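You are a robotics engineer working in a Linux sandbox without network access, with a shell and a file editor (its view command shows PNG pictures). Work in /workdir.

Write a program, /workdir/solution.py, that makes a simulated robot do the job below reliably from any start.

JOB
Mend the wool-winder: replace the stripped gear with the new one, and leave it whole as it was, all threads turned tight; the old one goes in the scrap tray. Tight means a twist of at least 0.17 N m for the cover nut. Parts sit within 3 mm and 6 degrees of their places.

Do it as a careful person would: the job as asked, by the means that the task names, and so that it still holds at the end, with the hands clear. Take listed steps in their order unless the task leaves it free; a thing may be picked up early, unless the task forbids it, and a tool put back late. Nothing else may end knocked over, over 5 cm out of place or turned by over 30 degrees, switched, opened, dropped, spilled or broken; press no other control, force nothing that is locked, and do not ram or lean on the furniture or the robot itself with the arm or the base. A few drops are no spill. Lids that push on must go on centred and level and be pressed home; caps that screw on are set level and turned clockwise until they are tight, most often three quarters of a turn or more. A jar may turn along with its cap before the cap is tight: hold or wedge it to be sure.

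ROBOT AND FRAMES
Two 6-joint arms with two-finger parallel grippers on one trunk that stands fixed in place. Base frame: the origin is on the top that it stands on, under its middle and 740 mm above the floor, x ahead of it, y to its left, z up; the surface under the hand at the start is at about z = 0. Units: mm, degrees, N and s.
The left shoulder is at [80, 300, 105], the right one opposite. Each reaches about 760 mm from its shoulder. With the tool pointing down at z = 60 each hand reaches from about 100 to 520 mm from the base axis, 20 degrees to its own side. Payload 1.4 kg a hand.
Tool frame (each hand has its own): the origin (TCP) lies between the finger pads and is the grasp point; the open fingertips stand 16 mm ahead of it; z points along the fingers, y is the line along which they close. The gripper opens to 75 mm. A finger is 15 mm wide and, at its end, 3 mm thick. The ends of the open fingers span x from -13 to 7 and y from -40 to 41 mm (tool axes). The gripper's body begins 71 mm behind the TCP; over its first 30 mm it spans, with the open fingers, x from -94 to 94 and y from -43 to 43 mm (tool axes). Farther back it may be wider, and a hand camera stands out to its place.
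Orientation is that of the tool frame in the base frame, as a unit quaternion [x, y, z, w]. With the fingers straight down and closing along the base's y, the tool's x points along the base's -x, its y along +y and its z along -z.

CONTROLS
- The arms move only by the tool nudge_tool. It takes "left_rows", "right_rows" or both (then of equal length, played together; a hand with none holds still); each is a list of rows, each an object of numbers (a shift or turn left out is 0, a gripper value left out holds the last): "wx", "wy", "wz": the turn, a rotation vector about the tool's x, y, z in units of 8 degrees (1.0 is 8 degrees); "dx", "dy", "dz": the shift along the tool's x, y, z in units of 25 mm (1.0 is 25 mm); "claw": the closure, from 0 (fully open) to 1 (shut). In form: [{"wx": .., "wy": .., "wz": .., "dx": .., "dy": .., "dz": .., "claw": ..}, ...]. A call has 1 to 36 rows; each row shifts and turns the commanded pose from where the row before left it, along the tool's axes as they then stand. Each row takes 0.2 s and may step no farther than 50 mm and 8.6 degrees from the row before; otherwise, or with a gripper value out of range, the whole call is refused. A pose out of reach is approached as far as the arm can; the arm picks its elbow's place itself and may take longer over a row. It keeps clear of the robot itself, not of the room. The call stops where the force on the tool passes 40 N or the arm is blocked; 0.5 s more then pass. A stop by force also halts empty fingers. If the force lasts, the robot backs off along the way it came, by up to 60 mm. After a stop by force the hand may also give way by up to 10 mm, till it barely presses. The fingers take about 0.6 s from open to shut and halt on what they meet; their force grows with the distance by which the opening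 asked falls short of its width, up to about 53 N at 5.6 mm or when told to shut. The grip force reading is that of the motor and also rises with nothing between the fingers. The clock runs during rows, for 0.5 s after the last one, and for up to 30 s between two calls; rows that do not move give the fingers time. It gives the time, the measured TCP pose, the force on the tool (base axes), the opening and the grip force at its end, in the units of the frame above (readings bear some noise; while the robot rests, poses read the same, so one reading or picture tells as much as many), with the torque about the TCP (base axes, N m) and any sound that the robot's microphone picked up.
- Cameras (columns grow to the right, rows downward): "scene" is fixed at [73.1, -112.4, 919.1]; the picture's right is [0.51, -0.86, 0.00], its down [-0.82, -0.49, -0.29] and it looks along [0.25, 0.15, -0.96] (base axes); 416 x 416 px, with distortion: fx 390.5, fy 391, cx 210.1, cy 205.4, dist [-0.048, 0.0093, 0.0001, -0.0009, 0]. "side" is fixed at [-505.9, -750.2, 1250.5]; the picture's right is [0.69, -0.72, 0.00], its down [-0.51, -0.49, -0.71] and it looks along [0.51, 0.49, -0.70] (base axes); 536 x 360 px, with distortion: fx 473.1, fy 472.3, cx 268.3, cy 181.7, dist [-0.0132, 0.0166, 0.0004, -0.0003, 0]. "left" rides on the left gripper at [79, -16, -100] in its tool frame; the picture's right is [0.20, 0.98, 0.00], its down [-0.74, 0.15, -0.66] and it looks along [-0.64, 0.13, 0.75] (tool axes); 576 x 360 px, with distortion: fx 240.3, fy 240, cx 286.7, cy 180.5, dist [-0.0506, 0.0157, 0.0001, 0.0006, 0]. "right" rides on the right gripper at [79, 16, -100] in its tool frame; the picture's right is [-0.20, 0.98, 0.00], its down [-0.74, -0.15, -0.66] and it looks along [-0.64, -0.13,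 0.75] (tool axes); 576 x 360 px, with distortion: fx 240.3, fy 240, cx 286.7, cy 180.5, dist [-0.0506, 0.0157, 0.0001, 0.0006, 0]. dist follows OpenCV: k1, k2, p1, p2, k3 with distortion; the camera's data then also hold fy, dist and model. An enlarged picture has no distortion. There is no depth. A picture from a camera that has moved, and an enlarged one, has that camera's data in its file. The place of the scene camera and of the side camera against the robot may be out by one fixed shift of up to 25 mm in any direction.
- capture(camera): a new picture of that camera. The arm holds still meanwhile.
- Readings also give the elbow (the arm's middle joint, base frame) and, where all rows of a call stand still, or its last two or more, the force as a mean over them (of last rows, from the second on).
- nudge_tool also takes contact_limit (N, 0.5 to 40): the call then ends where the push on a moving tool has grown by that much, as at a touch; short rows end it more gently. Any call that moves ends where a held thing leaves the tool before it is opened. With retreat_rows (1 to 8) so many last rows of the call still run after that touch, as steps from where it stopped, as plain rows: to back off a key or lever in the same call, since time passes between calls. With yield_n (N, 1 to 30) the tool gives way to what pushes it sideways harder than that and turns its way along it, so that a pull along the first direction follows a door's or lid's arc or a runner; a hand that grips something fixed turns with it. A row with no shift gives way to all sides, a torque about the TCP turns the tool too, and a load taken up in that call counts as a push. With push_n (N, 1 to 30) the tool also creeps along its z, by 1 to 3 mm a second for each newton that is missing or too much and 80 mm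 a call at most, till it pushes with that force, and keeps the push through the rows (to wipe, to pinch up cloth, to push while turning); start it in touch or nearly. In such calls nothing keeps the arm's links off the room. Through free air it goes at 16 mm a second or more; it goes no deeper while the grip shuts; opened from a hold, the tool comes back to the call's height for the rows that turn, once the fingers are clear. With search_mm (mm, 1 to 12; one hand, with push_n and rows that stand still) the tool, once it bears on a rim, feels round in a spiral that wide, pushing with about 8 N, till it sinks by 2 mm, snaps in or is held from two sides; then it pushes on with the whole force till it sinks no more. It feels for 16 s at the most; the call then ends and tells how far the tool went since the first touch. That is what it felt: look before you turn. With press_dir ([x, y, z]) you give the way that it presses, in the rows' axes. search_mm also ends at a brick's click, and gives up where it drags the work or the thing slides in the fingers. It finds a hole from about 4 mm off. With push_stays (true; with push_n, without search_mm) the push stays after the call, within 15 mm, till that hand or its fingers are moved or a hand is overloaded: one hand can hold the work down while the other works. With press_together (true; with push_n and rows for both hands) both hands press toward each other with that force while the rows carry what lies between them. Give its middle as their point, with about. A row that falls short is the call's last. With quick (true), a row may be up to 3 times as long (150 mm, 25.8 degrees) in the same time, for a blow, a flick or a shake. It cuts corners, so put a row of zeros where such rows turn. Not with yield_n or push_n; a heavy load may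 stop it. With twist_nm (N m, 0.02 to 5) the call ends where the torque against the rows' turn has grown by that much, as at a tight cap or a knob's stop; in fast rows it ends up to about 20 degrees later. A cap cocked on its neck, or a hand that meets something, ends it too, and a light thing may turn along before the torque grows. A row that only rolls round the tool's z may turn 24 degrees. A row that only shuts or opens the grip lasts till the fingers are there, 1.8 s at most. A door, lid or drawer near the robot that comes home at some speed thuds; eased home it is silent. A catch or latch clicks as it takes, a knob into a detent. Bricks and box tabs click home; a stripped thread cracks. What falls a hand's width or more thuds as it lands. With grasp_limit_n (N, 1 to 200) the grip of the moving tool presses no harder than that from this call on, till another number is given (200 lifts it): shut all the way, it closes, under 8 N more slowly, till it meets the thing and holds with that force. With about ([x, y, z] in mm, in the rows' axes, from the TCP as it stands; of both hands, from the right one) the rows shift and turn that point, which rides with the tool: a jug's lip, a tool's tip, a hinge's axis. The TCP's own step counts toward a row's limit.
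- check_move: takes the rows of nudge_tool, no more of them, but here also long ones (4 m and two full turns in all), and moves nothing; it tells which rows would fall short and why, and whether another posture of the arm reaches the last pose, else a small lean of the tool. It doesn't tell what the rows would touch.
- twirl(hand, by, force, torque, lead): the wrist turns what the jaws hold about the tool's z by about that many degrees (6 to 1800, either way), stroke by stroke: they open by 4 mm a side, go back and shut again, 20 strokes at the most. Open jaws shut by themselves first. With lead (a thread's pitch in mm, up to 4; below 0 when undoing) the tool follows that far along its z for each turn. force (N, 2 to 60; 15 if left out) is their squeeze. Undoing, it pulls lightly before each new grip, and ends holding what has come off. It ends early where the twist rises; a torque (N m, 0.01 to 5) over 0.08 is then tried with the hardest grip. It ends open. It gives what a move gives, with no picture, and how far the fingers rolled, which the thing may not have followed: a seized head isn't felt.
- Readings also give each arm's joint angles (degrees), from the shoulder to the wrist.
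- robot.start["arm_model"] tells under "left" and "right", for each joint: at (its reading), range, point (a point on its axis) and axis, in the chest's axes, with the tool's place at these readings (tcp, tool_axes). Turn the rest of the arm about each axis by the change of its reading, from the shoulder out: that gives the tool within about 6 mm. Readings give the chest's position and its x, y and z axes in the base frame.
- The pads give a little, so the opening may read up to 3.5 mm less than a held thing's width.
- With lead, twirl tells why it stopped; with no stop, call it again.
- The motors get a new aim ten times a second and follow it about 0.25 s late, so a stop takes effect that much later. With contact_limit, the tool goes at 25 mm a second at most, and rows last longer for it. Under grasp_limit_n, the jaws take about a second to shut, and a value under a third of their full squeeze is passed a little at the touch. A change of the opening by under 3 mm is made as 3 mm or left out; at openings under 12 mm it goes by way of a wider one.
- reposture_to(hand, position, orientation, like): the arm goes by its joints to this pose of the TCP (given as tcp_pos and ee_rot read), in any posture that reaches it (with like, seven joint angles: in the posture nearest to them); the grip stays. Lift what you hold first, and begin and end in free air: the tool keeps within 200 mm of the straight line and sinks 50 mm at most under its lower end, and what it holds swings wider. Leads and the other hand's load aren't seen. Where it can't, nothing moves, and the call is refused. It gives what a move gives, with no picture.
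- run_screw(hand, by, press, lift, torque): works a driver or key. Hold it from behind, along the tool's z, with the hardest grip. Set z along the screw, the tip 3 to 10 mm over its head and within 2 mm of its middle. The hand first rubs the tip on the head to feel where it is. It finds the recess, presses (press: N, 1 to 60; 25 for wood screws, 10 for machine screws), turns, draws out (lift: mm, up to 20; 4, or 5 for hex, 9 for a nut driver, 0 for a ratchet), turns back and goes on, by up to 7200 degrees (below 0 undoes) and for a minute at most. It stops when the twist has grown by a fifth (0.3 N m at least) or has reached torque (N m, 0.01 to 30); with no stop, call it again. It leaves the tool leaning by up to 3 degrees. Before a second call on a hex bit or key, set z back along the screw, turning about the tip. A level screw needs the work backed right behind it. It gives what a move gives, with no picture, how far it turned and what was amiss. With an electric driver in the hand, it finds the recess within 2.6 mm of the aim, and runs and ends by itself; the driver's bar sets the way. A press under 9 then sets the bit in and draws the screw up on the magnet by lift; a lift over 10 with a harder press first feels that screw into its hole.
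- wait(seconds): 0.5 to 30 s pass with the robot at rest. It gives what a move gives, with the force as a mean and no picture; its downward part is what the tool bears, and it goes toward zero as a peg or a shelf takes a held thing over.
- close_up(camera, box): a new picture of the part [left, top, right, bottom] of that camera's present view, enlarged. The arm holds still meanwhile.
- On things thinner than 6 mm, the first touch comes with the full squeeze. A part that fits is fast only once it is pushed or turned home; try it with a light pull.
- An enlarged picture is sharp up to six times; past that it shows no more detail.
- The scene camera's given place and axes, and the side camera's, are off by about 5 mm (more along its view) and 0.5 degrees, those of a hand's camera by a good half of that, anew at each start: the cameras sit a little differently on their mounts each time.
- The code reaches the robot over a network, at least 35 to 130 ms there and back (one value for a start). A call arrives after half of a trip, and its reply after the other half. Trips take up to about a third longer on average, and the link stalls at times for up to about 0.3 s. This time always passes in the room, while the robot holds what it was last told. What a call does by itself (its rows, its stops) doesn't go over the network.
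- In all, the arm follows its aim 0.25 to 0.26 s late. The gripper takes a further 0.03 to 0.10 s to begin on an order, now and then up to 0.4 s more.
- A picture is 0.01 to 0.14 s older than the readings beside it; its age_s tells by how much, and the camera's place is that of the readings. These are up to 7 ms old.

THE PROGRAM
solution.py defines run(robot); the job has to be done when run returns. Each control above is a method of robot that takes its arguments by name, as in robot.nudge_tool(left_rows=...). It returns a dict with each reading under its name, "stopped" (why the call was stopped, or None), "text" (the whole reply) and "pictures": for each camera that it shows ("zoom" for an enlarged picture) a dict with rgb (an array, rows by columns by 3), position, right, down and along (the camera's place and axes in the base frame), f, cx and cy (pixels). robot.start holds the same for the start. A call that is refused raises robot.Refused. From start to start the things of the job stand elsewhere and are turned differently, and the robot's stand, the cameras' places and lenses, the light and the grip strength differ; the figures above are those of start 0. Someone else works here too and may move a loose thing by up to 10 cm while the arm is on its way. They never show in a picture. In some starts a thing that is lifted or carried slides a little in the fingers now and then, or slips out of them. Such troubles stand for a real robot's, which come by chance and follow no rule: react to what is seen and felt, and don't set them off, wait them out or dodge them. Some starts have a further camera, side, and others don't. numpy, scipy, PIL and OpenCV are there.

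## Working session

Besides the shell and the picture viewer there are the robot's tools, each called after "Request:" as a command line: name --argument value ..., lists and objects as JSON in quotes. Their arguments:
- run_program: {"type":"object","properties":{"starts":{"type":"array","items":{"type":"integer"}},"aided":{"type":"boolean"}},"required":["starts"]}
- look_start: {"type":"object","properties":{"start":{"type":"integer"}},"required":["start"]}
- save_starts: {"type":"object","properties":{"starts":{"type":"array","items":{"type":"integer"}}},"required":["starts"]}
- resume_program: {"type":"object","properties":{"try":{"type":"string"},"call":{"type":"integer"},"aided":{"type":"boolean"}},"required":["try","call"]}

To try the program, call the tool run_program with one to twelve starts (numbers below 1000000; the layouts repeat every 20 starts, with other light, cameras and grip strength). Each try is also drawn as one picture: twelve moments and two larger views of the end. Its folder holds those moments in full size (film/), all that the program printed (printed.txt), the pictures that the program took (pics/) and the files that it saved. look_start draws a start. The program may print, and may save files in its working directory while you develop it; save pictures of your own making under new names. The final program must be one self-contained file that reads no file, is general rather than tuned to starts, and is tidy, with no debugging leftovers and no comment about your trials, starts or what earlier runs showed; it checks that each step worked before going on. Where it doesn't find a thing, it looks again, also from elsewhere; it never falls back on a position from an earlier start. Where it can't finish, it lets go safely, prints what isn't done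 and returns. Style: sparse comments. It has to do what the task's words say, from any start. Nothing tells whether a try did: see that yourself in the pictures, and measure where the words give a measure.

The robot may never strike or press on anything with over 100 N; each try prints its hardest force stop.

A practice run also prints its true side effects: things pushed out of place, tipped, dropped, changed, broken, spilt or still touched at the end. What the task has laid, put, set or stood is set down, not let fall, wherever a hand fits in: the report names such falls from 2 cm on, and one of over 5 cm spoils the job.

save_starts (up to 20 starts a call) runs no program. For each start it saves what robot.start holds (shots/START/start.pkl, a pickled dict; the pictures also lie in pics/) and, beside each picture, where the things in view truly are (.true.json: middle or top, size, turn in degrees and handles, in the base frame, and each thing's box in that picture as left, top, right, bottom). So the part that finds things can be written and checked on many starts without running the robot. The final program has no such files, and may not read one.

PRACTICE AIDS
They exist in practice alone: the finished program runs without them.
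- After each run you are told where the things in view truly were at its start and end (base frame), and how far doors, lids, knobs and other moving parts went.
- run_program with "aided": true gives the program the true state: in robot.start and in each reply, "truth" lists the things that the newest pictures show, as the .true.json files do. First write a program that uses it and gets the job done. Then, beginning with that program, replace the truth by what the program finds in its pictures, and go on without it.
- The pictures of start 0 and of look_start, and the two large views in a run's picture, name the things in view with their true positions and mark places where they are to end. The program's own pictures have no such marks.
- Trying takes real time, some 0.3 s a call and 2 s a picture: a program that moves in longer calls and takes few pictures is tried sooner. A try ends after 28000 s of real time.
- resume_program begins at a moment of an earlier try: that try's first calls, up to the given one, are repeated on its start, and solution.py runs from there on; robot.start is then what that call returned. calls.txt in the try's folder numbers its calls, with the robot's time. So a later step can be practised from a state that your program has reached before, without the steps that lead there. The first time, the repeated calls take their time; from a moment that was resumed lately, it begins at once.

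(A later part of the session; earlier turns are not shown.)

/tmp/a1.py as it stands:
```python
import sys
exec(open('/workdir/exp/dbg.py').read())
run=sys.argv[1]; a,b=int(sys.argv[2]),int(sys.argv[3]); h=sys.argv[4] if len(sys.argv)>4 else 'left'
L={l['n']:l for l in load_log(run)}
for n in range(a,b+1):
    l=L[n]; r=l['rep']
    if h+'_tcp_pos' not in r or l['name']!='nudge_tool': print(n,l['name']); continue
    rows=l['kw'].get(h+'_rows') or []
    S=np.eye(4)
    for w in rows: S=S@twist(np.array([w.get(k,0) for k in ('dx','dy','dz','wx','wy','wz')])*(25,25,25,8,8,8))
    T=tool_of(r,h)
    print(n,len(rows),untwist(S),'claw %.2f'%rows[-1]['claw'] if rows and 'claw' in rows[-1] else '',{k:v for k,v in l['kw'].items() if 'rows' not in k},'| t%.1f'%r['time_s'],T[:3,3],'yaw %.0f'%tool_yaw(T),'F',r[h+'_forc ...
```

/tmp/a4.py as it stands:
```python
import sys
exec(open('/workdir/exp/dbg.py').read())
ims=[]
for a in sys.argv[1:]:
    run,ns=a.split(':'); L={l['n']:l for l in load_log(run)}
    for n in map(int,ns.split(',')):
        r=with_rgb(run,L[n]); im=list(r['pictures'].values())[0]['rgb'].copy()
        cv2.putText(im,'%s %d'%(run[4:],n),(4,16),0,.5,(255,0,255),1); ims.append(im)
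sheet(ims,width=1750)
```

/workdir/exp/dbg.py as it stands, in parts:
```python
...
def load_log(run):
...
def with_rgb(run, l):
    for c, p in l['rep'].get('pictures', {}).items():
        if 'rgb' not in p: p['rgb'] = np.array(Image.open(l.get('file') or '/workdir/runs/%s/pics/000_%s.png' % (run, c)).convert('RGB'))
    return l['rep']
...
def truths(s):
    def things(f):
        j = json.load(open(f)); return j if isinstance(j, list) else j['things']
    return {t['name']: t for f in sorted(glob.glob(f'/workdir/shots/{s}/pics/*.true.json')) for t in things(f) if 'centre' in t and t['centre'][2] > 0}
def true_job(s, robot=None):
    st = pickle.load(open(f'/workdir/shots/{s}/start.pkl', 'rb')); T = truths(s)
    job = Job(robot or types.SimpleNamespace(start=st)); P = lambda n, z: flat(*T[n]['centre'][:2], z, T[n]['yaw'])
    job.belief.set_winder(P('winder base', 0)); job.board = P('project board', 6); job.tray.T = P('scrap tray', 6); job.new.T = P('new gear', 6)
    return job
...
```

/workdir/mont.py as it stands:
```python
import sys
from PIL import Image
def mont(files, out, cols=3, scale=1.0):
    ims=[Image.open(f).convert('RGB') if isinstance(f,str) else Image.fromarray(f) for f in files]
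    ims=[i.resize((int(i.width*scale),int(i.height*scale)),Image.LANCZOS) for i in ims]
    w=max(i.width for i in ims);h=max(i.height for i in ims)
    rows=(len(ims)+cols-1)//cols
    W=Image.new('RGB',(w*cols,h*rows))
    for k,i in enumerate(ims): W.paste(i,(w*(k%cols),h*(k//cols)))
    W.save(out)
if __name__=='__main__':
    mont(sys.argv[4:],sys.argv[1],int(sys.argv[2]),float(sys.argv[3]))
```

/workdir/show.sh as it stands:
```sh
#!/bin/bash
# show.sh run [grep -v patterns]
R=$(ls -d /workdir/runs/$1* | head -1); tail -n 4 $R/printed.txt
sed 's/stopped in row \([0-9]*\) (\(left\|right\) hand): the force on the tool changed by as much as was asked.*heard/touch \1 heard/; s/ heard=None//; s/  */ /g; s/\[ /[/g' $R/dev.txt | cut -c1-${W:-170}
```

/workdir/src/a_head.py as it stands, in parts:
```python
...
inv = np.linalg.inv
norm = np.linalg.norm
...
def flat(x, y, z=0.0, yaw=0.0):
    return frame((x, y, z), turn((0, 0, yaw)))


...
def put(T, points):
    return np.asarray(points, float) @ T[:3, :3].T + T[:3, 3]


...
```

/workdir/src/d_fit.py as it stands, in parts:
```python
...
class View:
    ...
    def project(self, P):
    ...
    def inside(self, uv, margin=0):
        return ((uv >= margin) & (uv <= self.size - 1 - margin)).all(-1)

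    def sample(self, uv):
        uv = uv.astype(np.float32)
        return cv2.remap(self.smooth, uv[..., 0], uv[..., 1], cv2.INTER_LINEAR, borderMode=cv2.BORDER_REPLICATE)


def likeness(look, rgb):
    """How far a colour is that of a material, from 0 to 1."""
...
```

```bash
cd /workdir; W=150 ./show.sh 014_start29 | awk '/===== pull_off hand/{f++} f>=1' | grep -v "truth [a-gi-v]\|offer\|spot\|touch" | sed -n 1,50p | cut -c1-130;  W=150 ./show.sh 014_start29 | grep -B8 -A12 "force on the tool passed\|shifted" | grep -v "truth [a-fh-z]"| cut -c1-140
```

```text
===== pull_off hand wheel n 93 t 138 08:08:15
 winder left 0.76 1794 [-0.76 0.72 -0.49 0.06 0.02 0.04] play [-0.37 -0.47 0.29] (284.5 212.8 0.0 yaw -88.9 tilt 0.0)
 hold 31.739080620903763 (278.2 129.3 75.1 yaw -37.4 tilt 50.0) [76. -0. 62.4]
 check 6 every row is in reach
 winder right 0.70 881 [-0.89 1.54 0.71 -0.24 -0.41 -0.26] play [-0.88 -0.56 -0.11] (284.4 212.6 0.0 yaw -89.0 tilt 0.0)
 winder right 0.77 796 [0.22 1.48 0.48 -0.17 -0.23 -0.26] play [-0.99 0.16 -0.18] (284.4 212.6 0.0 yaw -89.0 tilt 0.0)
 lower [0.2 3.66 1.33] [1.78 -0.36 0.55] [0.1 0.2 0.1] True
 lower [-0.19 3.67 1.01] [1.38 -0.29 0.69] [0.1 -0.6 -0.3] True
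 bear right -8 [-1.28 -0.82 -2.59] [-0.52 0.1 -0.11] [-1.7 -3.1 9.4] 0.0
 bear right -16 [-1.78 -2.16 -5.94] [-1.19 0.14 -0. ] [-1.5 -2. 11. ] 0.0
 bear right -24 [-3.08 -3.32 -9.96] [-1.18 0.89 -0.17] [-2.5 -9.9 22.2] 0.0
 [116] stopped in row 1 (right hand): the force on the tool passed its limit at 40 N (the readings are from after the
 winder left 0.74 1733 [-2.1 1.02 -0.17 0.01 0.04 0.27] play [-0.68 -1.42 0.14] (284.3 212.9 0.0 yaw -89.0 tilt 0.0)
 at grasp [0.52 -0.26 0.24 0.15 0.14 -0.11] [-0.9 0.3 -0.6]
 bear left 4 [0. 0.81 0.61] [0. -0.16 -0. ] [0.9 -0.8 -0.1] 52.8
 bear left 8 [0.3 2.02 1.41] [0. -0.16 0.32] [-1.1 -1.1 -1.2] 52.8
 bear left 12 [0.19 2.12 1.9 ] [0.08 -0.08 0.16] [0. -1.6 -8. ] 52.8
 bear left 16 [0.19 1.3 1.91] [0.25 -0.24 0. ] [-1.6 0.2 -9.4] 52.8
 bear left 20 [0.49 2.31 2.02] [0.25 -0.4 0. ] [1. -0.1 -13. ] 52.8
 bear left 24 [0.38 2.01 3.52] [0.33 -0.48 0. ] [-2.2 1.5 -16.4] 52.8
 bear left 28 [0.57 2. 3.8 ] [0.66 -0.31 0.01] [-0.8 0. -13. ] 52.8
 bear left 32 [1.26 2.7 5.32] [0.74 -0.55 0.01] [-0.5 -0.4 -14.3] 52.8
 bear left 36 [1.65 3.31 6.41] [1.15 -0.63 0.09] [-2.6 -0.6 -15.4] 52.8
 bear left 40 [1.92 3.89 8.15] [1.48 -1.27 0.01] [-0.1 -0.6 -14.2] 52.8
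SETBACK the hand wheel does not come off
 truth winder base [283.0, 215.0, 52.0] -89.0 0 [6.0, 97.0]
 truth hand wheel [282.0, 267.0, 65.0] -89.0 0 [46.0, 84.0]
 truth winding cone [357.0, 14.0, 44.0] -77.0 0 [6.0, 82.0]
 truth winder leaflet [580.0, 130.0, 133.0] -90.0 0 [0.0, 265.0]
== checkpoint 142 setback t=205
===== pull_off hand wheel n 145 t 211 08:13:48
 winder tries ['0.21', '0.74'] 1780
 winder left 0.74 1780 [9.19 -2.06 -0. -0.09 -0.02 -1.21] play [0.2 -0.04 -0.01] (281.6 203.6 0.0 yaw -90.2 tilt 0.0)
 hold 31.719481881278874 (281.6 119.1 77.0 yaw -12.4 tilt 40.0) [76. 0. 62.4]
 check 2 every row is in reach
 winder right 0.76 974 [2.28 0.92 -0.7 -0.27 -0.25 -0.29] play [-0.37 0.65 0.19] (281.8 202.3 0.0 yaw -90.4 tilt 0.0)
 winder right 0.74 842 [1.32 -0.15 -0.14 -0.14 0.04 -0.14] play [0.07 0.74 0.05] (281.7 201.9 0.0 yaw -90.5 tilt 0.0)
 lower [1.73 4.95 0.71] [1.86 -0.5 0.11] [0.2 -0.2 -0.8] True
 bear right -8 [-0.99 -0.54 -2.6 ] [-0.48 0.09 0.2 ] [-0.2 -0.7 4.7] 0.0
 bear right -16 [-0.28 -2.89 -5.44] [-0.99 0.14 0.27] [-1.4 -2.3 12.5] 0.0
 bear right -24 [-1.68 -4.14 -8.21] [-1.35 0.33 0.52] [-1.9 -3.7 19.5] 0.0
 winder left 0.75 1775 [2.29 -1.45 0.08 -0.11 -0. -0.16] play [0.9 1.4 -0.1] (281.2 201.6 0.0 yaw -90.4 tilt 0.0)
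 at grasp [-0.23 0.27 0.34 -0.06 -0.2 0.37] [1. 0. 0.3]
 bear left 4 [0.29 0.41 1.21] [-0. -0.32 0.24] [-0.8 -0.6 -1.9] 53.0
 bear left 8 [0.58 0.51 1.5 ] [0.24 -0.08 0.33] [-1. 0.6 -4.8] 53.0
 bear left 12 [0.28 -0.1 1.6 ] [0.32 -0.32 0. ] [0.9 0.3 -6. ] 53.0
 bear left 16 [0.27 -0.11 1.7 ] [0.4 -0.24 0.17] [-1.6 1.5 -10. ] 53.0
 bear left 20 [0.47 0.7 2.19] [0.48 -0.16 0.33] [0.1 0.1 -14.4] 53.0
 [185] heard=pop
 bear left 24 [1.22 2.4 6.93] [1.13 -0.97 0.34] [-0.9 -1.1 -1.5] 53.0
Setback: the hand wheel does not come off
Setback: the cover has shifted in the fingers
===== prepare n 0 t 0 08:01:36
tips 0.82 0.88 [79.33 -16.27 -93.64]
tips 0.84 0.85 [76.76 18.24 -95.98]
 winder left 0.77 1623 [-20.89 -1.12 -0.72 -1.22 0.43 0.36] play [0.11 0.01 -0.07] (285.9 212.0 0.0 yaw -88.4 tilt 0.0)
 winder left 0.74 1171 [-1.04 0.48 -0.27 -0.11 0.53 0.23] play [-0.04 -0.08 0.01] (285.0 211.5 0.0 yaw -89.1 tilt 0.0)
 winder left 0.79 1202 [-0.31 1.05 1.04 0.29 -0.07 -0.15] play [-0.1 -0.06 -0.16] (285.8 210.9 0.0 yaw -88.9 tilt 0.0)
 winder right 0.76 1146 [-1.15 -2.5 4.34 -0.03 0.73 0.35] play [0.02 0.03 -0. ] (285.5 210.4 0.0 yaw -89.0 tilt 0.0)
 winder right 0.74 1608 [-1.99 -1.9 1.69 -0.03 0.4 -0.19] play [0.57 -0.42 -0.41] (285.1 210.1 0.0 yaw -89.0 tilt 0.0)
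== checkpoint 39 prepare t=52
===== pull_off cone n 39 t 52 08:03:06
 winder left 0.75 1958 [0.08 -0.31 -0.16 -0.19 -0.24 0.13] play [0.1 -0.07 0.05] (284.2 210.5 0.0 yaw -89.0 tilt 0.0)
 hold 32.560810580898945 (278.3 89.8 34.3 yaw -13.7 tilt 40.0) [112. -8. 19.7]
--
 winder right 0.77 796 [0.22 1.48 0.48 -0.17 -0.23 -0.26] play [-0.99 0.16 -0.18] (284.4 212.6 0.0 yaw -89.0 tilt 0.0)
 [111] touch 12
 lower [0.2 3.66 1.33] [1.78 -0.36 0.55] [0.1 0.2 0.1] True
 [112] touch 4
 lower [-0.19 3.67 1.01] [1.38 -0.29 0.69] [0.1 -0.6 -0.3] True
 bear right -8 [-1.28 -0.82 -2.59] [-0.52 0.1 -0.11] [-1.7 -3.1 9.4] 0.0
 bear right -16 [-1.78 -2.16 -5.94] [-1.19 0.14 -0. ] [-1.5 -2. 11. ] 0.0
 bear right -24 [-3.08 -3.32 -9.96] [-1.18 0.89 -0.17] [-2.5 -9.9 22.2] 0.0
 [116] stopped in row 1 (right hand): the force on the tool passed its limit at 40 N (the readings are from after the
 winder left 0.74 1733 [-2.1 1.02 -0.17 0.01 0.04 0.27] play [-0.68 -1.42 0.14] (284.3 212.9 0.0 yaw -89.0 tilt 0.0)
 at grasp [0.52 -0.26 0.24 0.15 0.14 -0.11] [-0.9 0.3 -0.6]
 bear left 4 [0. 0.81 0.61] [0. -0.16 -0. ] [0.9 -0.8 -0.1] 52.8
 bear left 8 [0.3 2.02 1.41] [0. -0.16 0.32] [-1.1 -1.1 -1.2] 52.8
 bear left 12 [0.19 2.12 1.9 ] [0.08 -0.08 0.16] [0. -1.6 -8. ] 52.8
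 bear left 16 [0.19 1.3 1.91] [0.25 -0.24 0. ] [-1.6 0.2 -9.4] 52.8
 bear left 20 [0.49 2.31 2.02] [0.25 -0.4 0. ] [1. -0.1 -13. ] 52.8
 bear left 24 [0.38 2.01 3.52] [0.33 -0.48 0. ] [-2.2 1.5 -16.4] 52.8
 bear left 28 [0.57 2. 3.8 ] [0.66 -0.31 0.01] [-0.8 0. -13. ] 52.8
 bear left 32 [1.26 2.7 5.32] [0.74 -0.55 0.01] [-0.5 -0.4 -14.3] 52.8
 bear left 36 [1.65 3.31 6.41] [1.15 -0.63 0.09] [-2.6 -0.6 -15.4] 52.8
 bear left 40 [1.92 3.89 8.15] [1.48 -1.27 0.01] [-0.1 -0.6 -14.2] 52.8
--
== checkpoint 339 unscrew t=679
===== lift_off cover n 339 t 679 08:39:10
 winder left 0.75 1633 [-0.21 -0.11 -0.29 -0.08 -0.01 0.2 ] play [0.06 -0.14 0.19] (280.9 200.9 0.0 yaw -90.3 tilt 0.0)
 at grasp [0.24 0.02 0.4 0.25 -0.11 -0.01] [-0.9 1. -0.1]
 sight 353 cover 0.41 673 [0.45 -1.01 0.5 4.61 0.19 0.32] (280.8 214.9 62.3 yaw -90.1 tilt 4.8)
 sight 356 cover 0.41 672 [0.44 -1.03 0.35 4.84 0.18 0.23] (280.8 214.9 62.3 yaw -90.1 tilt 5.1)
SETBACK the cover has shifted in the fingers
 truth gear cover [279.0, 216.0, 71.0] -90.0 0 [61.0, 81.0]
```

```bash
cd /workdir; python3 /tmp/a1.py 014_start29 110 124 right | sed 's/  */ /g' | cut -c1-230; python3 - <<'E'
exec(open('/workdir/exp/dbg.py').read())
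L={l['n']:l for l in load_log('014_start29')}
print(L[116]['kw']); print(L[116]['rep']['text'][:900])
E
for s in 20 21 22 23 24 25 26 27 28 29 34 39; do grep -a -B1 -A0 "heard=pop" runs/014_start$s/dev.txt | grep bear | sed 's/.*bear left \([0-9]*\).*\] \(\[.*\]\) .*/\1 \2/' | tr '\n' ' '; grep -a "bear right -24" runs/014_start$s/dev.txt | sed 's/  */ /g; s/.*-24//; s/\] \[[^]]*\] \[/] [/' | tr '\n' ' '; echo; done
```

```text
110 2 [ -3.01 -14.83 13.1 -0.14 0.15 -0.15] {} | t158.7 [277.3 132. 85.6] yaw -38 F [-0.3, -0.3, 1.0] M [-0.03, 0.03, 0.02] w 0.0 
111 12 [-2.41 -9.8 7.93 -0.14 0.23 -0.08] {'contact_limit': 5} | t161.8 [277.9 135. 81.2] yaw -37 F [0.1, 0.2, 0.1] M [0.04, 0.03, 0.01] w 0.0 stopped in row 12 (right hand): the forc 
112 9 [-3.03 -8.25 2.55 1.59 -1.04 -0.05] {'contact_limit': 5} | t163.2 [277.5 135. 80.9] yaw -37 F [0.1, -0.6, -0.3] M [0.04, -0.01, -0.05] w 0.0 stopped in row 4 (right hand): the force 
113 19 [ -6.09 -25.38 3.13 5.05 -1.61 -0.54] {} | t167.6 [276.2 134.2 78.3] yaw -37 F [-1.7, -3.1, 9.4] M [-0.19, -0.19, -0.2] w 0.0 
114 19 [ -5.64 -25.35 3.33 5.08 -1.53 -0.64] {} | t172.0 [275.7 132.9 74.9] yaw -37 F [-1.5, -2.0, 11.0] M [0.0, -0.11, -0.03] w 0.0 
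115 19 [ -5.18 -25.3 3.5 5.11 -1.45 -0.74] {} | t176.3 [274.4 131.8 70.8] yaw -38 F [-2.5, -9.9, 22.2] M [0.16, 0.17, -0.04] w 0.0 
116 0 [0. 0. 0. 0. 0. 0.] {'grasp_limit_n': 200} | t176.9 [276.1 135.2 79. ] yaw -38 F [-1.8, -6.4, 6.6] M [-0.01, 0.03, -0.09] w 0.0 stopped in row 1 (right hand): the force 
117 0 [0. 0. 0. 0. 0. 0.] {} | t177.8 [276.2 135.1 78.9] yaw -38 F [-0.9, -2.5, 2.6] M [0.04, 0.08, -0.03] w 0.0 
118 capture
119 close_up
120 close_up
121 close_up
122 0 [0. 0. 0. 0. 0. 0.] {} | t180.3 [276.2 135.1 78.9] yaw -38 F [0.1, -2.2, 3.9] M [0.03, 0.11, 0.02] w 0.0 
123 0 [0. 0. 0. 0. 0. 0.] {'contact_limit': 8} | t183.1 [276.2 135.1 78.9] yaw -38 F [-0.2, -1.7, 3.9] M [-0.01, 0.07, 0.02] w 0.0 
124 0 [0. 0. 0. 0. 0. 0.] {} | t183.8 [276.2 135.1 78.9] yaw -38 F [-0.5, -1.0, 3.0] M [0.01, 0.08, -0.02] w 0.0 
{'left_rows': [{'claw': 0.020000000000000018}], 'grasp_limit_n': 200}
time_s: 176.9
left_tcp_pos: [281.1, 266.8, 106.8]
left_ee_rot: [0.696, 0.718, -0.007, -0.011]
left_force: [-1.0, -0.8, 0.1]
left_mean force: [-0.78, -0.36, -0.33]
left_wrist_torque: [0.0, 0.03, -0.03]
left_grip_width: 73.9
left_grasp_force: 0.0
left_joint angles: [19.0, -6.5, 0.0, 114.9, 73.0, 89.8, -69.2]
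left_elbow: [51.0, 303.0, 367.0]
right_tcp_pos: [276.1, 135.2, 79.0]
right_ee_rot: [0.291, 0.85, 0.437, 0.054]
right_force: [-1.8, -6.4, 6.6]
right_mean force: [-5.14, 0.54, 15.01]
right_wrist_torque: [-0.01, 0.03, -0.09]
right_grip_width: 0.0
right_grasp_force: 0.0
right_joint angles: [56.4, 14.3, 0.0, 123.6, -9.8, 83.9, 97.1]
right_elbow: [107.0, -229.0, 361.0]
left joints allow a turn about the tool's z of: [40.0, -200.0]
chest position: [-0.0, -0.0, 105.1]
chest axes: [[1.0, 0.0, 0.0001], [0.0, 1.0, 0.0], [-0.0001, 0.0, 1.0]]
stops so far: 1, the hardest at 40 N
stopped in row 1 (r
12 [ 0.8 -0.2 -7. ] 16 [ 1.   1.1 -7.6]  [-0.96 -3.2 -5.75] [-2.2 -1.8 19.2] 0.0  [ 1.41 -2.1 -5.24] [ 0.2 -0.3 19.9] 0.0 
20 [  1.8  -0.1 -10.5] 20 [ -0.3   1.7 -11.5]  [-2.62 -3.19 -7.13] [-2.1 -3.7 20.2] 0.0  [-1.93 -2.68 -6.04] [-1.1 -2.6 20.6] 0.0 
16 [ -2.4   1.5 -12.7] 20 [  0.2  -1.3 -12.1]  [-3.53 -3.47 -6.22] [ 0.6 -0.9 14.5] 0.0  [ 0.16 -3.97 -6.62] [-1. -1.2 16.7] 0.0 
12 [-1.8  1.  -9.4] 12 [-0.2 -0.2 -5.4]  [-2.96 -4.97 -6.6 ] [-1.8 -1.7 16.6] 0.0  [ 0.24 -1.58 -3.86] [ 0.4 -0.8 20. ] 0.0 
12 [ 0.6 -0.9 -7.1] 20 [  1.1   0.1 -11.5]  [ 0.39 -1.01 -4.59] [-1.3 -2.3 19.7] 0.0  [ 1.2 -1.32 -3.97] [-0.1 -1. 17.3] 0.0 
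16 [-2.2  2.9 -9.5] 20 [  0.3  -0.2 -10. ]  [-2.48 -4.69 -5.97] [-3. -2.4 20.8] 0.0  [-1.01 -4.07 -5.65] [-1.5 -1.1 20.1] 0.0 
12 [ -0.8   0.3 -10.4] 16 [  1.1  -0.8 -10.5]  [ 0.48 -2.63 -4.89] [-0.5 -0.1 18.8] 0.0  [ 0.39 -3.2 -6.34] [-0.1 0.8 17.6] 0.0 
20 [ -0.1  -1.3 -12.4] 16 [ -1.3  -0.2 -12.2]  [-2.31 -4.8 -6.72] [-0.7 -0.6 15.2] 0.0  [-0.16 -0.98 -3.11] [ 1.1 -2.3 21.4] 0.0 
16 [ -0.8   0.4 -13.5] 20 [ -0.5   0.  -13.1]  [-1.2 -3.83 -4.82] [-2. -1. 17.5] 0.0  [ 2.25 -2.76 -4.79] [-0.2 0.4 20.9] 0.0 
24 [ -3.2   1.3 -15.8] 20 [  0.1   0.1 -14.4]  [-2.84 -4.85 -6.88] [-1.4 -3.5 20. ] 0.0  [-3.08 -3.32 -9.96] [-2.5 -9.9 22.2] 0.0  [-1.68 -4.14 -8.21] [-1.9 -3.7 19.5] 0.0 
12 [-1.2  0.2 -8.7] 16 [ -1.5   0.5 -12.5]  [-1.23 -3.63 -6.41] [ 2.6 -0.2 13.4] 0.0  [-2.19 -4.54 -7.59] [ 0.3 0.4 14. ] 0.0 
20 [ -1.2   1.9 -14.3] 16 [ 1.  -0.9 -9.3]  [-4.35 -5.15 -6.54] [-1.4 -2.4 17.1] 0.0  [-0.96 -4.03 -5.31] [-2.5 -1.3 19.5] 0.0 
```

```bash
cd /workdir; python3 /tmp/a4.py 014_start29:351,352,353 014_start24:327,328,329; W=150 ./show.sh 014_start29 | grep -A22 "SETBACK the cover has shifted" | grep -v "truth [a-fh-z]"| cut -c1-140
```

```text
SETBACK the cover has shifted in the fingers
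 truth gear cover [279.0, 216.0, 71.0] -90.0 0 [61.0, 81.0]
== checkpoint 357 setback t=693
 sight 363 cover 0.76 673 [0. 0.16 0.24 -0.2 -0.15 0.08] (367.6 228.4 25.0 yaw -90.1 tilt 0.2)
 [365] touch 14
 lower [-0.47 -0.03 -0.17] [0.08 0. -0.16] [-0.8 -0.2 -1. ] True
 sight 370 cover 0.80 751 [-0.55 0.08 0.4 -0.38 0.1 0.28] (367.4 228.9 6.2 yaw -90.3 tilt 0.4)
 truth gear cover [364.0, 229.0, 16.0] -90.0 0 [6.0, 25.0]
```

View /workdir/pics/m.png

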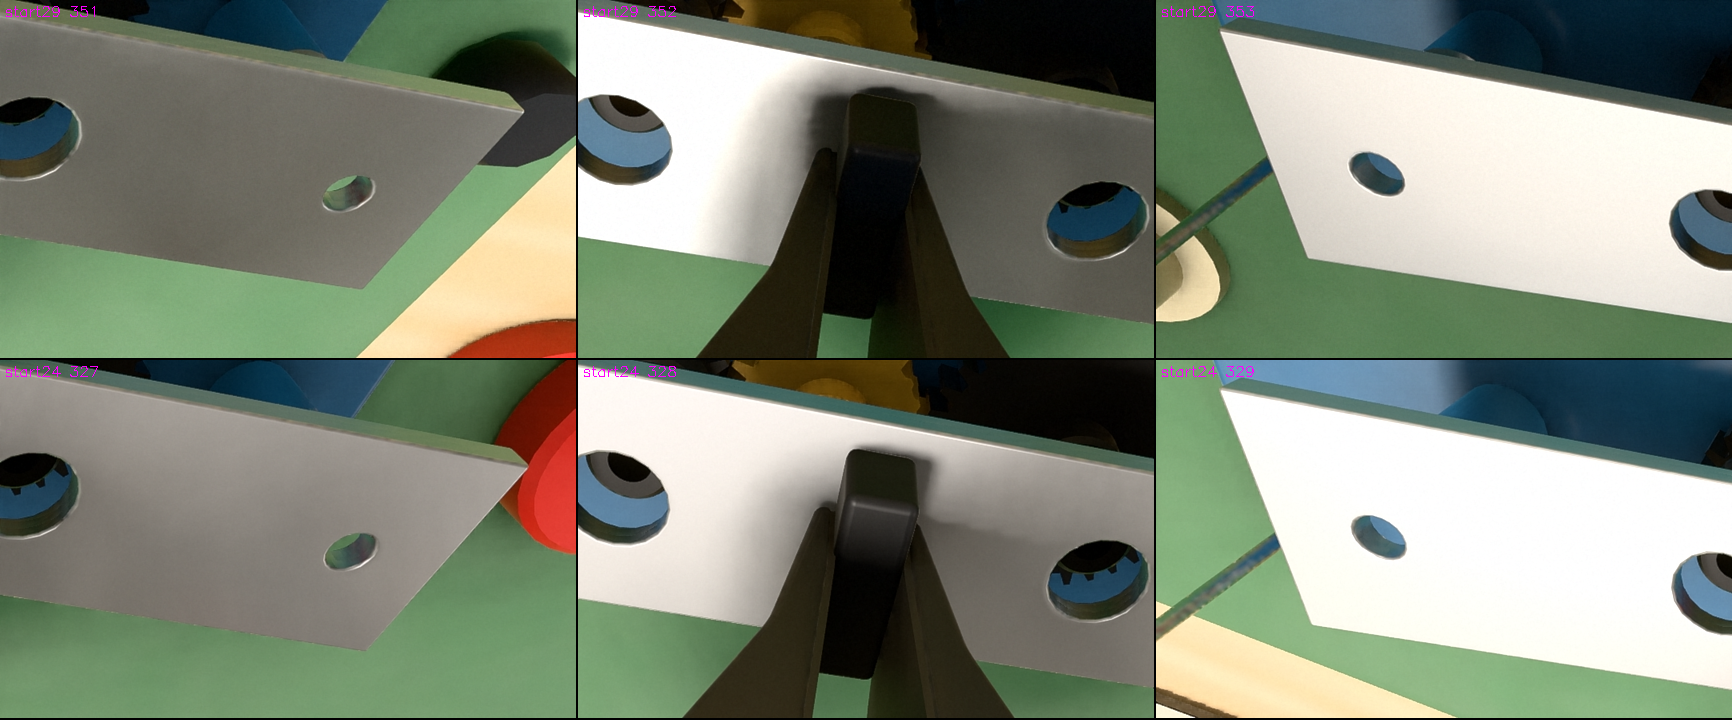

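```bash
cd /workdir; ls runs/014_start25 | grep -v ck_; tail -n 12 runs/014_start25/printed.txt | cut -c1-300; cat > /tmp/a3.py <<'E'
import sys
exec(open('/workdir/exp/dbg.py').read())
for run in sys.argv[1:]:
    L=load_log(run); last={}; out=[]
    for l in L:
        tr=[t for t in l['rep'].get('truth') or [] if 'centre' in t]
        for t in tr:
            if t['name'] not in ('new gear','scrap tray','hand wheel','winding cone','gear cover','stripped gear'): continue
            k=t['name']; c=np.array(t['centre']); z=t['foot_top_z'][0]
            if k in last and norm(c-last[k][1])>5 and z<7 and last[k][2]<7: out.append('  %s %d->%d %s %s yaw %s->%s'%(k,last[k][0],l['n'],last[k][1],c,last[k][3],t['yaw']))
            last[k]=(l['n'],c,z,t['yaw'])
    print('==',run); print('\n'.join(out))
E
python3 /tmp/a3.py $(ls runs | grep "^01[34]") | grep -v "^$" | tr '\n' '|' | sed 's/|  /\n  /g; s/|== / /g'
```

```text
calls.txt
dev.txt
film
film.png
fits.pkl
log.pkl
pics
printed.txt
solution.py
Setback: the cone has slipped out
Setback: the hand was stopped on its way
Setback: the hand was stopped on its way
Setback: the hand was stopped on its way
Setback: the hand was stopped on its way
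Setback: the hand was stopped on its way
Not done: undo a cover nut; undo a cover nut; take the cover off; take the stripped gear out; put it in the scrap tray; fit the new gear; put the cover on; screw a cover nut tight; screw a cover nut tight; press the hand wheel on; press the cone on
Setback: the hand was stopped on its way
Setback: the hand was stopped on its way
Setback: the hand was stopped on its way
Setback: the hand was stopped on its way
Setback: the hand was stopped on its way
== 013_start1 013_start12 013_start13 013_start14 013_start17 013_start18 013_start2 013_start3 013_start4 013_start6 013_start7 013_start9 014_start20 014_start21
  winding cone 848->849 [236. 366.  44.] [212. 380.  44.] yaw -114.0->-155.0 014_start22
  hand wheel 253->254 [418. 188.  25.] [423. 187.  25.] yaw -100.0->-98.0
  scrap tray 297->298 [ 196. -122.   17.] [ 250. -150.   17.] yaw 112.0->133.0 014_start23
  scrap tray 262->263 [ 237. -188.   17.] [ 245. -200.   17.] yaw 21.0->23.0 014_start24
  winding cone 415->416 [204.  48.  44.] [205.  42.  44.] yaw -57.0->-57.0
  winding cone 416->417 [205.  42.  44.] [206.  30.  44.] yaw -57.0->-57.0
  winding cone 417->418 [206.  30.  44.] [208.  18.  44.] yaw -57.0->-56.0 014_start25 014_start26 014_start27 014_start28 014_start29 014_start34 014_start39|
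```

```bash
cd /workdir; W=150 ./show.sh 014_start21 | awk '/===== press_on/{f++} f>=1' | grep -v "truth [a-gi-v]\|offer\|touch\|bear" | sed -n 1,50p | cut -c1-150; python3 /tmp/a1.py 014_start21 846 850 | sed 's/  */ /g' | cut -c1-200; echo; python3 /tmp/a1.py 014_start24 411 420 | sed 's/  */ /g' | cut -c1-200;  python3 /tmp/a4.py 014_start24:416,417,418
```

```text
846 1 [0. 0. 0. 0. 0. 0.] claw 1.00 {'grasp_limit_n': 25} | t1408.9 [275.7 137.1 73.9] yaw 81 F [2.4, -1.9, 0.7] M [-0.01, 0.04, 0.0] w 24.2 
847 30 [ 6.03 -0.02 -0.29 -1.46 0.28 -120.02] {'twist_nm': 0.13} | t1415.6 [271.1 132.4 73.5] yaw -160 F [2.8, -1.2, -0.3] M [-0.04, -0.12, -0.01] w 24.0 
848 1 [0. 0. 0. 0. 0. 0.] claw 0.57 {'grasp_limit_n': 200} | t1416.8 [267. 134.6 72.9] yaw -160 F [0.4, -0.9, -0.4] M [-0.02, -0.04, -0.03] w 32.2 
849 34 [ 5.02 -3.39 -0.09 1.32 0.38 119.8 ] {} | t1424.2 [267.8 135.3 74.9] yaw 80 F [1.1, -2.7, 0.6] M [-0.06, 0.01, -0.03] w 32.2 
850 1 [-4.69 -1.89 1.86 0.63 -1.34 -0.31] {} | t1425.2 [268.2 136.1 74.8] yaw 80 F [-2.1, -3.4, 1.1] M [-0.02, -0.02, -0.08] w 32.0 

411 0 [0. 0. 0. 0. 0. 0.] {} | t729.1 [211.5 479. 150.7] yaw 49 F [0.2, 0.3, -0.2] M [0.01, -0.01, -0.02] w 35.7 
412 close_up
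413 capture
414 0 [0. 0. 0. 0. 0. 0.] {} | t735.0 [211.6 478.9 150.7] yaw 49 F [-0.1, 0.7, 0.4] M [-0.02, 0.01, -0.01] w 35.7 
415 1 [0. 0. 0. 0. 0. 0.] claw 0.00 {'grasp_limit_n': 200} | t736.0 [211.6 478.9 150.7] yaw 49 F [0.6, -0.2, -0.3] M [-0.01, -0.02, -0.05] w 74.5 
416 20 [ 353.58 -321.02 35.11 -2.45 2.45 109.41] {} | t740.6 [224.2 0.1 133.8] yaw -60 F [0.1, -0.7, -0.2] M [0.01, -0.01, 0.01] w 74.5 
417 capture
418 close_up
419 1 [0. 0. 0. 0. 0. 0.] claw 0.53 {'grasp_limit_n': 200} | t742.3 [224.3 0.2 133.6] yaw -60 F [-0.7, 0.6, -0.5] M [-0.01, 0.03, -0.03] w 35.7 
420 7 [-40.96 2.59 69.57 0.29 -0.94 -3.01] {} | t744.3 [243.8 -34.7 63.1] yaw -57 F [-0.2, 0.0, 0.6] M [0.0, 0.01, 0.02] w 35.7 Traceback (most recent call last):
  File "/tmp/a4.py", line 7, in <module>
    r=with_rgb(run,L[n]); im=list(r['pictures'].values())[0]['rgb'].copy()
                             ~~~~~~~~~~~~~~~~~~~~~~~~~~~~^^^
IndexError: list index out of range
```

```bash
cd /workdir; cat > /tmp/a5.py <<'E'
import sys
exec(open('/workdir/exp/dbg.py').read())
run,name=sys.argv[1:3]; L=load_log(run); last=None; tcp=None
for l in L:
    r=l['rep']
    if 'left_tcp_pos' in r: tcp=(r['left_tcp_pos'],r['right_tcp_pos'],r['time_s'])
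    for t in r.get('truth') or []:
        if t['name']==name and 'centre' in t:
            c=(t['centre'],t['yaw'],t['tilt'])
            if c!=last and t['foot_top_z'][0]<7: print(l['n'],l['name'],c,tcp,'prev seen',seen if last else '')
            last=c; seen=l['n']
E
python3 /tmp/a5.py 014_start24 "winding cone"; python3 /tmp/a5.py 014_start21 "winding cone"
```

```text
85 nudge_tool ([204.0, 47.0, 44.0], -57.0, 1) ([206.8, 53.9, 53.5], [194.3, -476.3, 149.5], 125.7) prev seen 84
86 nudge_tool ([204.0, 47.0, 44.0], -57.0, 0) ([206.7, 53.8, 53.4], [194.4, -476.4, 149.5], 126.8) prev seen 85
87 nudge_tool ([204.0, 48.0, 44.0], -57.0, 0) ([206.6, 53.8, 53.5], [194.4, -476.4, 149.5], 127.8) prev seen 86
416 nudge_tool ([205.0, 42.0, 44.0], -57.0, 0) ([224.2, 0.1, 133.8], [195.2, -478.7, 149.7], 740.6) prev seen 415
417 capture ([206.0, 30.0, 44.0], -57.0, 0) ([224.2, 0.1, 133.8], [195.2, -478.7, 149.7], 740.6) prev seen 416
418 close_up ([208.0, 18.0, 44.0], -56.0, 0) ([224.2, 0.1, 133.8], [195.2, -478.7, 149.7], 740.6) prev seen 417
95 nudge_tool ([236.0, 366.0, 44.0], -114.0, 0) ([237.6, 369.0, 56.8], [216.5, -501.4, 153.8], 145.1) prev seen 94
701 nudge_tool ([237.0, 366.0, 44.0], -114.0, 0) ([263.7, 167.0, 65.4], [217.2, -501.6, 151.3], 1169.1) prev seen 700
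814 nudge_tool ([236.0, 366.0, 44.0], -114.0, 0) ([268.8, 131.1, 73.8], [217.4, -502.0, 152.1], 1351.8) prev seen 813
849 nudge_tool ([212.0, 380.0, 44.0], -155.0, 0) ([267.8, 135.3, 74.9], [217.4, -502.0, 152.1], 1424.2) prev seen 848
```

```bash
cd /workdir
cat > /tmp/c1.py <<'E'
exec(open('/workdir/exp/dbg.py').read())
def med(view,cam,pts):
    P=put(inv(cam),pts); uv=view.project(P); k=view.inside(uv,2)&(P[:,2]>30)
    if k.sum()<3: return None
    return view.sample(uv[k][None])[0]
for s in (20,21,22,23,24,25,26,27,28,29,34,39):
    run='014_start%d'%s; L={l['n']:l for l in load_log(run)}
    F=[]
    with open(f'/workdir/runs/{run}/fits.pkl','rb') as f:
        while True:
            try: F.append(pickle.load(f))
            except EOFError: break
    out=[]
    for name,pts in (('cone',np.array([(0,0,z) for z in range(20,70,5)],float)),):
        c=np.vstack([med(View(list(with_rgb(run,L[f['n']])['pictures'].values())[0]),inv(f['T']),pts) for f in F if f['name']==name and f['holder'] is None and f['match']>.5] or [np.ones((1,3))])+8
        out.append('cone g %s r/g %s g/b %s'%(np.percentile(c[:,1],[5,95]).round(),np.percentile(c[:,0]/c[:,1],[5,95]),np.percentile(c[:,1]/c[:,2],[5,95])))
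    v=View(with_rgb(run,L[0])['pictures']['left']); T=truths(s%20); B=flat(*T['project board']['centre'][:2],6,T['project board']['yaw'])
    im=v.smooth.reshape(-1,3)+8; w=im[(likeness('wood',im-8)>.5)&(im[:,1]>120)]
    if len(w): out.append('wood n%d g %s r/g %s g/b %s'%(len(w),np.percentile(w[:,1],[5,95]).round(),np.percentile(w[:,0]/w[:,1],[5,50,95]),np.percentile(w[:,1]/w[:,2],[5,95])))
    print(s,*out)
E
python3 /tmp/c1.py; python3 mont.py pics/m.png 4 0.8 $(for s in 20 21 22 23 24 25 26 27 28 29 34 39; do echo runs/014_start$s/pics/000_left.png; done)
```

```text
20 cone g [137. 248.] r/g [1.05 1.15] g/b [1.21 1.41] wood n29350 g [188. 234.] r/g [1.12 1.16 1.21] g/b [1.27 1.38]
21 cone g [234. 246.] r/g [1.02 1.06] g/b [1.17 1.24] wood n3078 g [132. 203.] r/g [1.12 1.58 1.7 ] g/b [1.   1.33]
22 cone g [213. 229.] r/g [1.06 1.1 ] g/b [1.23 1.33] wood n40744 g [197. 231.] r/g [1.12 1.14 1.16] g/b [1.27 1.37]
23 cone g [197. 230.] r/g [1.03 1.05] g/b [1.14 1.19] wood n158 g [125. 233.] r/g [1.13 1.17 1.56] g/b [1.04 1.36]
24 cone g [183. 243.] r/g [1.07 1.11] g/b [1.17 1.3 ] wood n50576 g [179. 230.] r/g [1.14 1.16 1.18] g/b [1.24 1.36]
25 cone g [9. 9.] r/g [1. 1.] g/b [1. 1.] wood n19140 g [163. 233.] r/g [1.12 1.15 1.19] g/b [1.27 1.44]
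26 cone g [180. 262.] r/g [1.   1.03] g/b [1.07 1.16] wood n86 g [121. 168.] r/g [1.13 1.19 1.59] g/b [0.96 1.3 ]
27 cone g [208. 226.] r/g [1.05 1.07] g/b [1.2  1.25] wood n15071 g [122. 234.] r/g [1.12 1.14 1.3 ] g/b [1.28 1.38]
28 cone g [145. 230.] r/g [1.1  1.19] g/b [1.21 1.36] wood n57155 g [154. 210.] r/g [1.14 1.17 1.21] g/b [1.26 1.41]
29 cone g [152. 176.] r/g [1.05 1.1 ] g/b [1.24 1.34] wood n26325 g [158. 234.] r/g [1.12 1.14 1.16] g/b [1.28 1.37]
34 cone g [167. 203.] r/g [1.02 1.06] g/b [1.19 1.28] wood n12054 g [153. 227.] r/g [1.11 1.12 1.16] g/b [1.29 1.34]
39 cone g [230. 258.] r/g [0.99 1.  ] g/b [1.1  1.15] wood n166 g [127. 163.] r/g [1.14 1.45 1.55] g/b [0.99 1.33]
```

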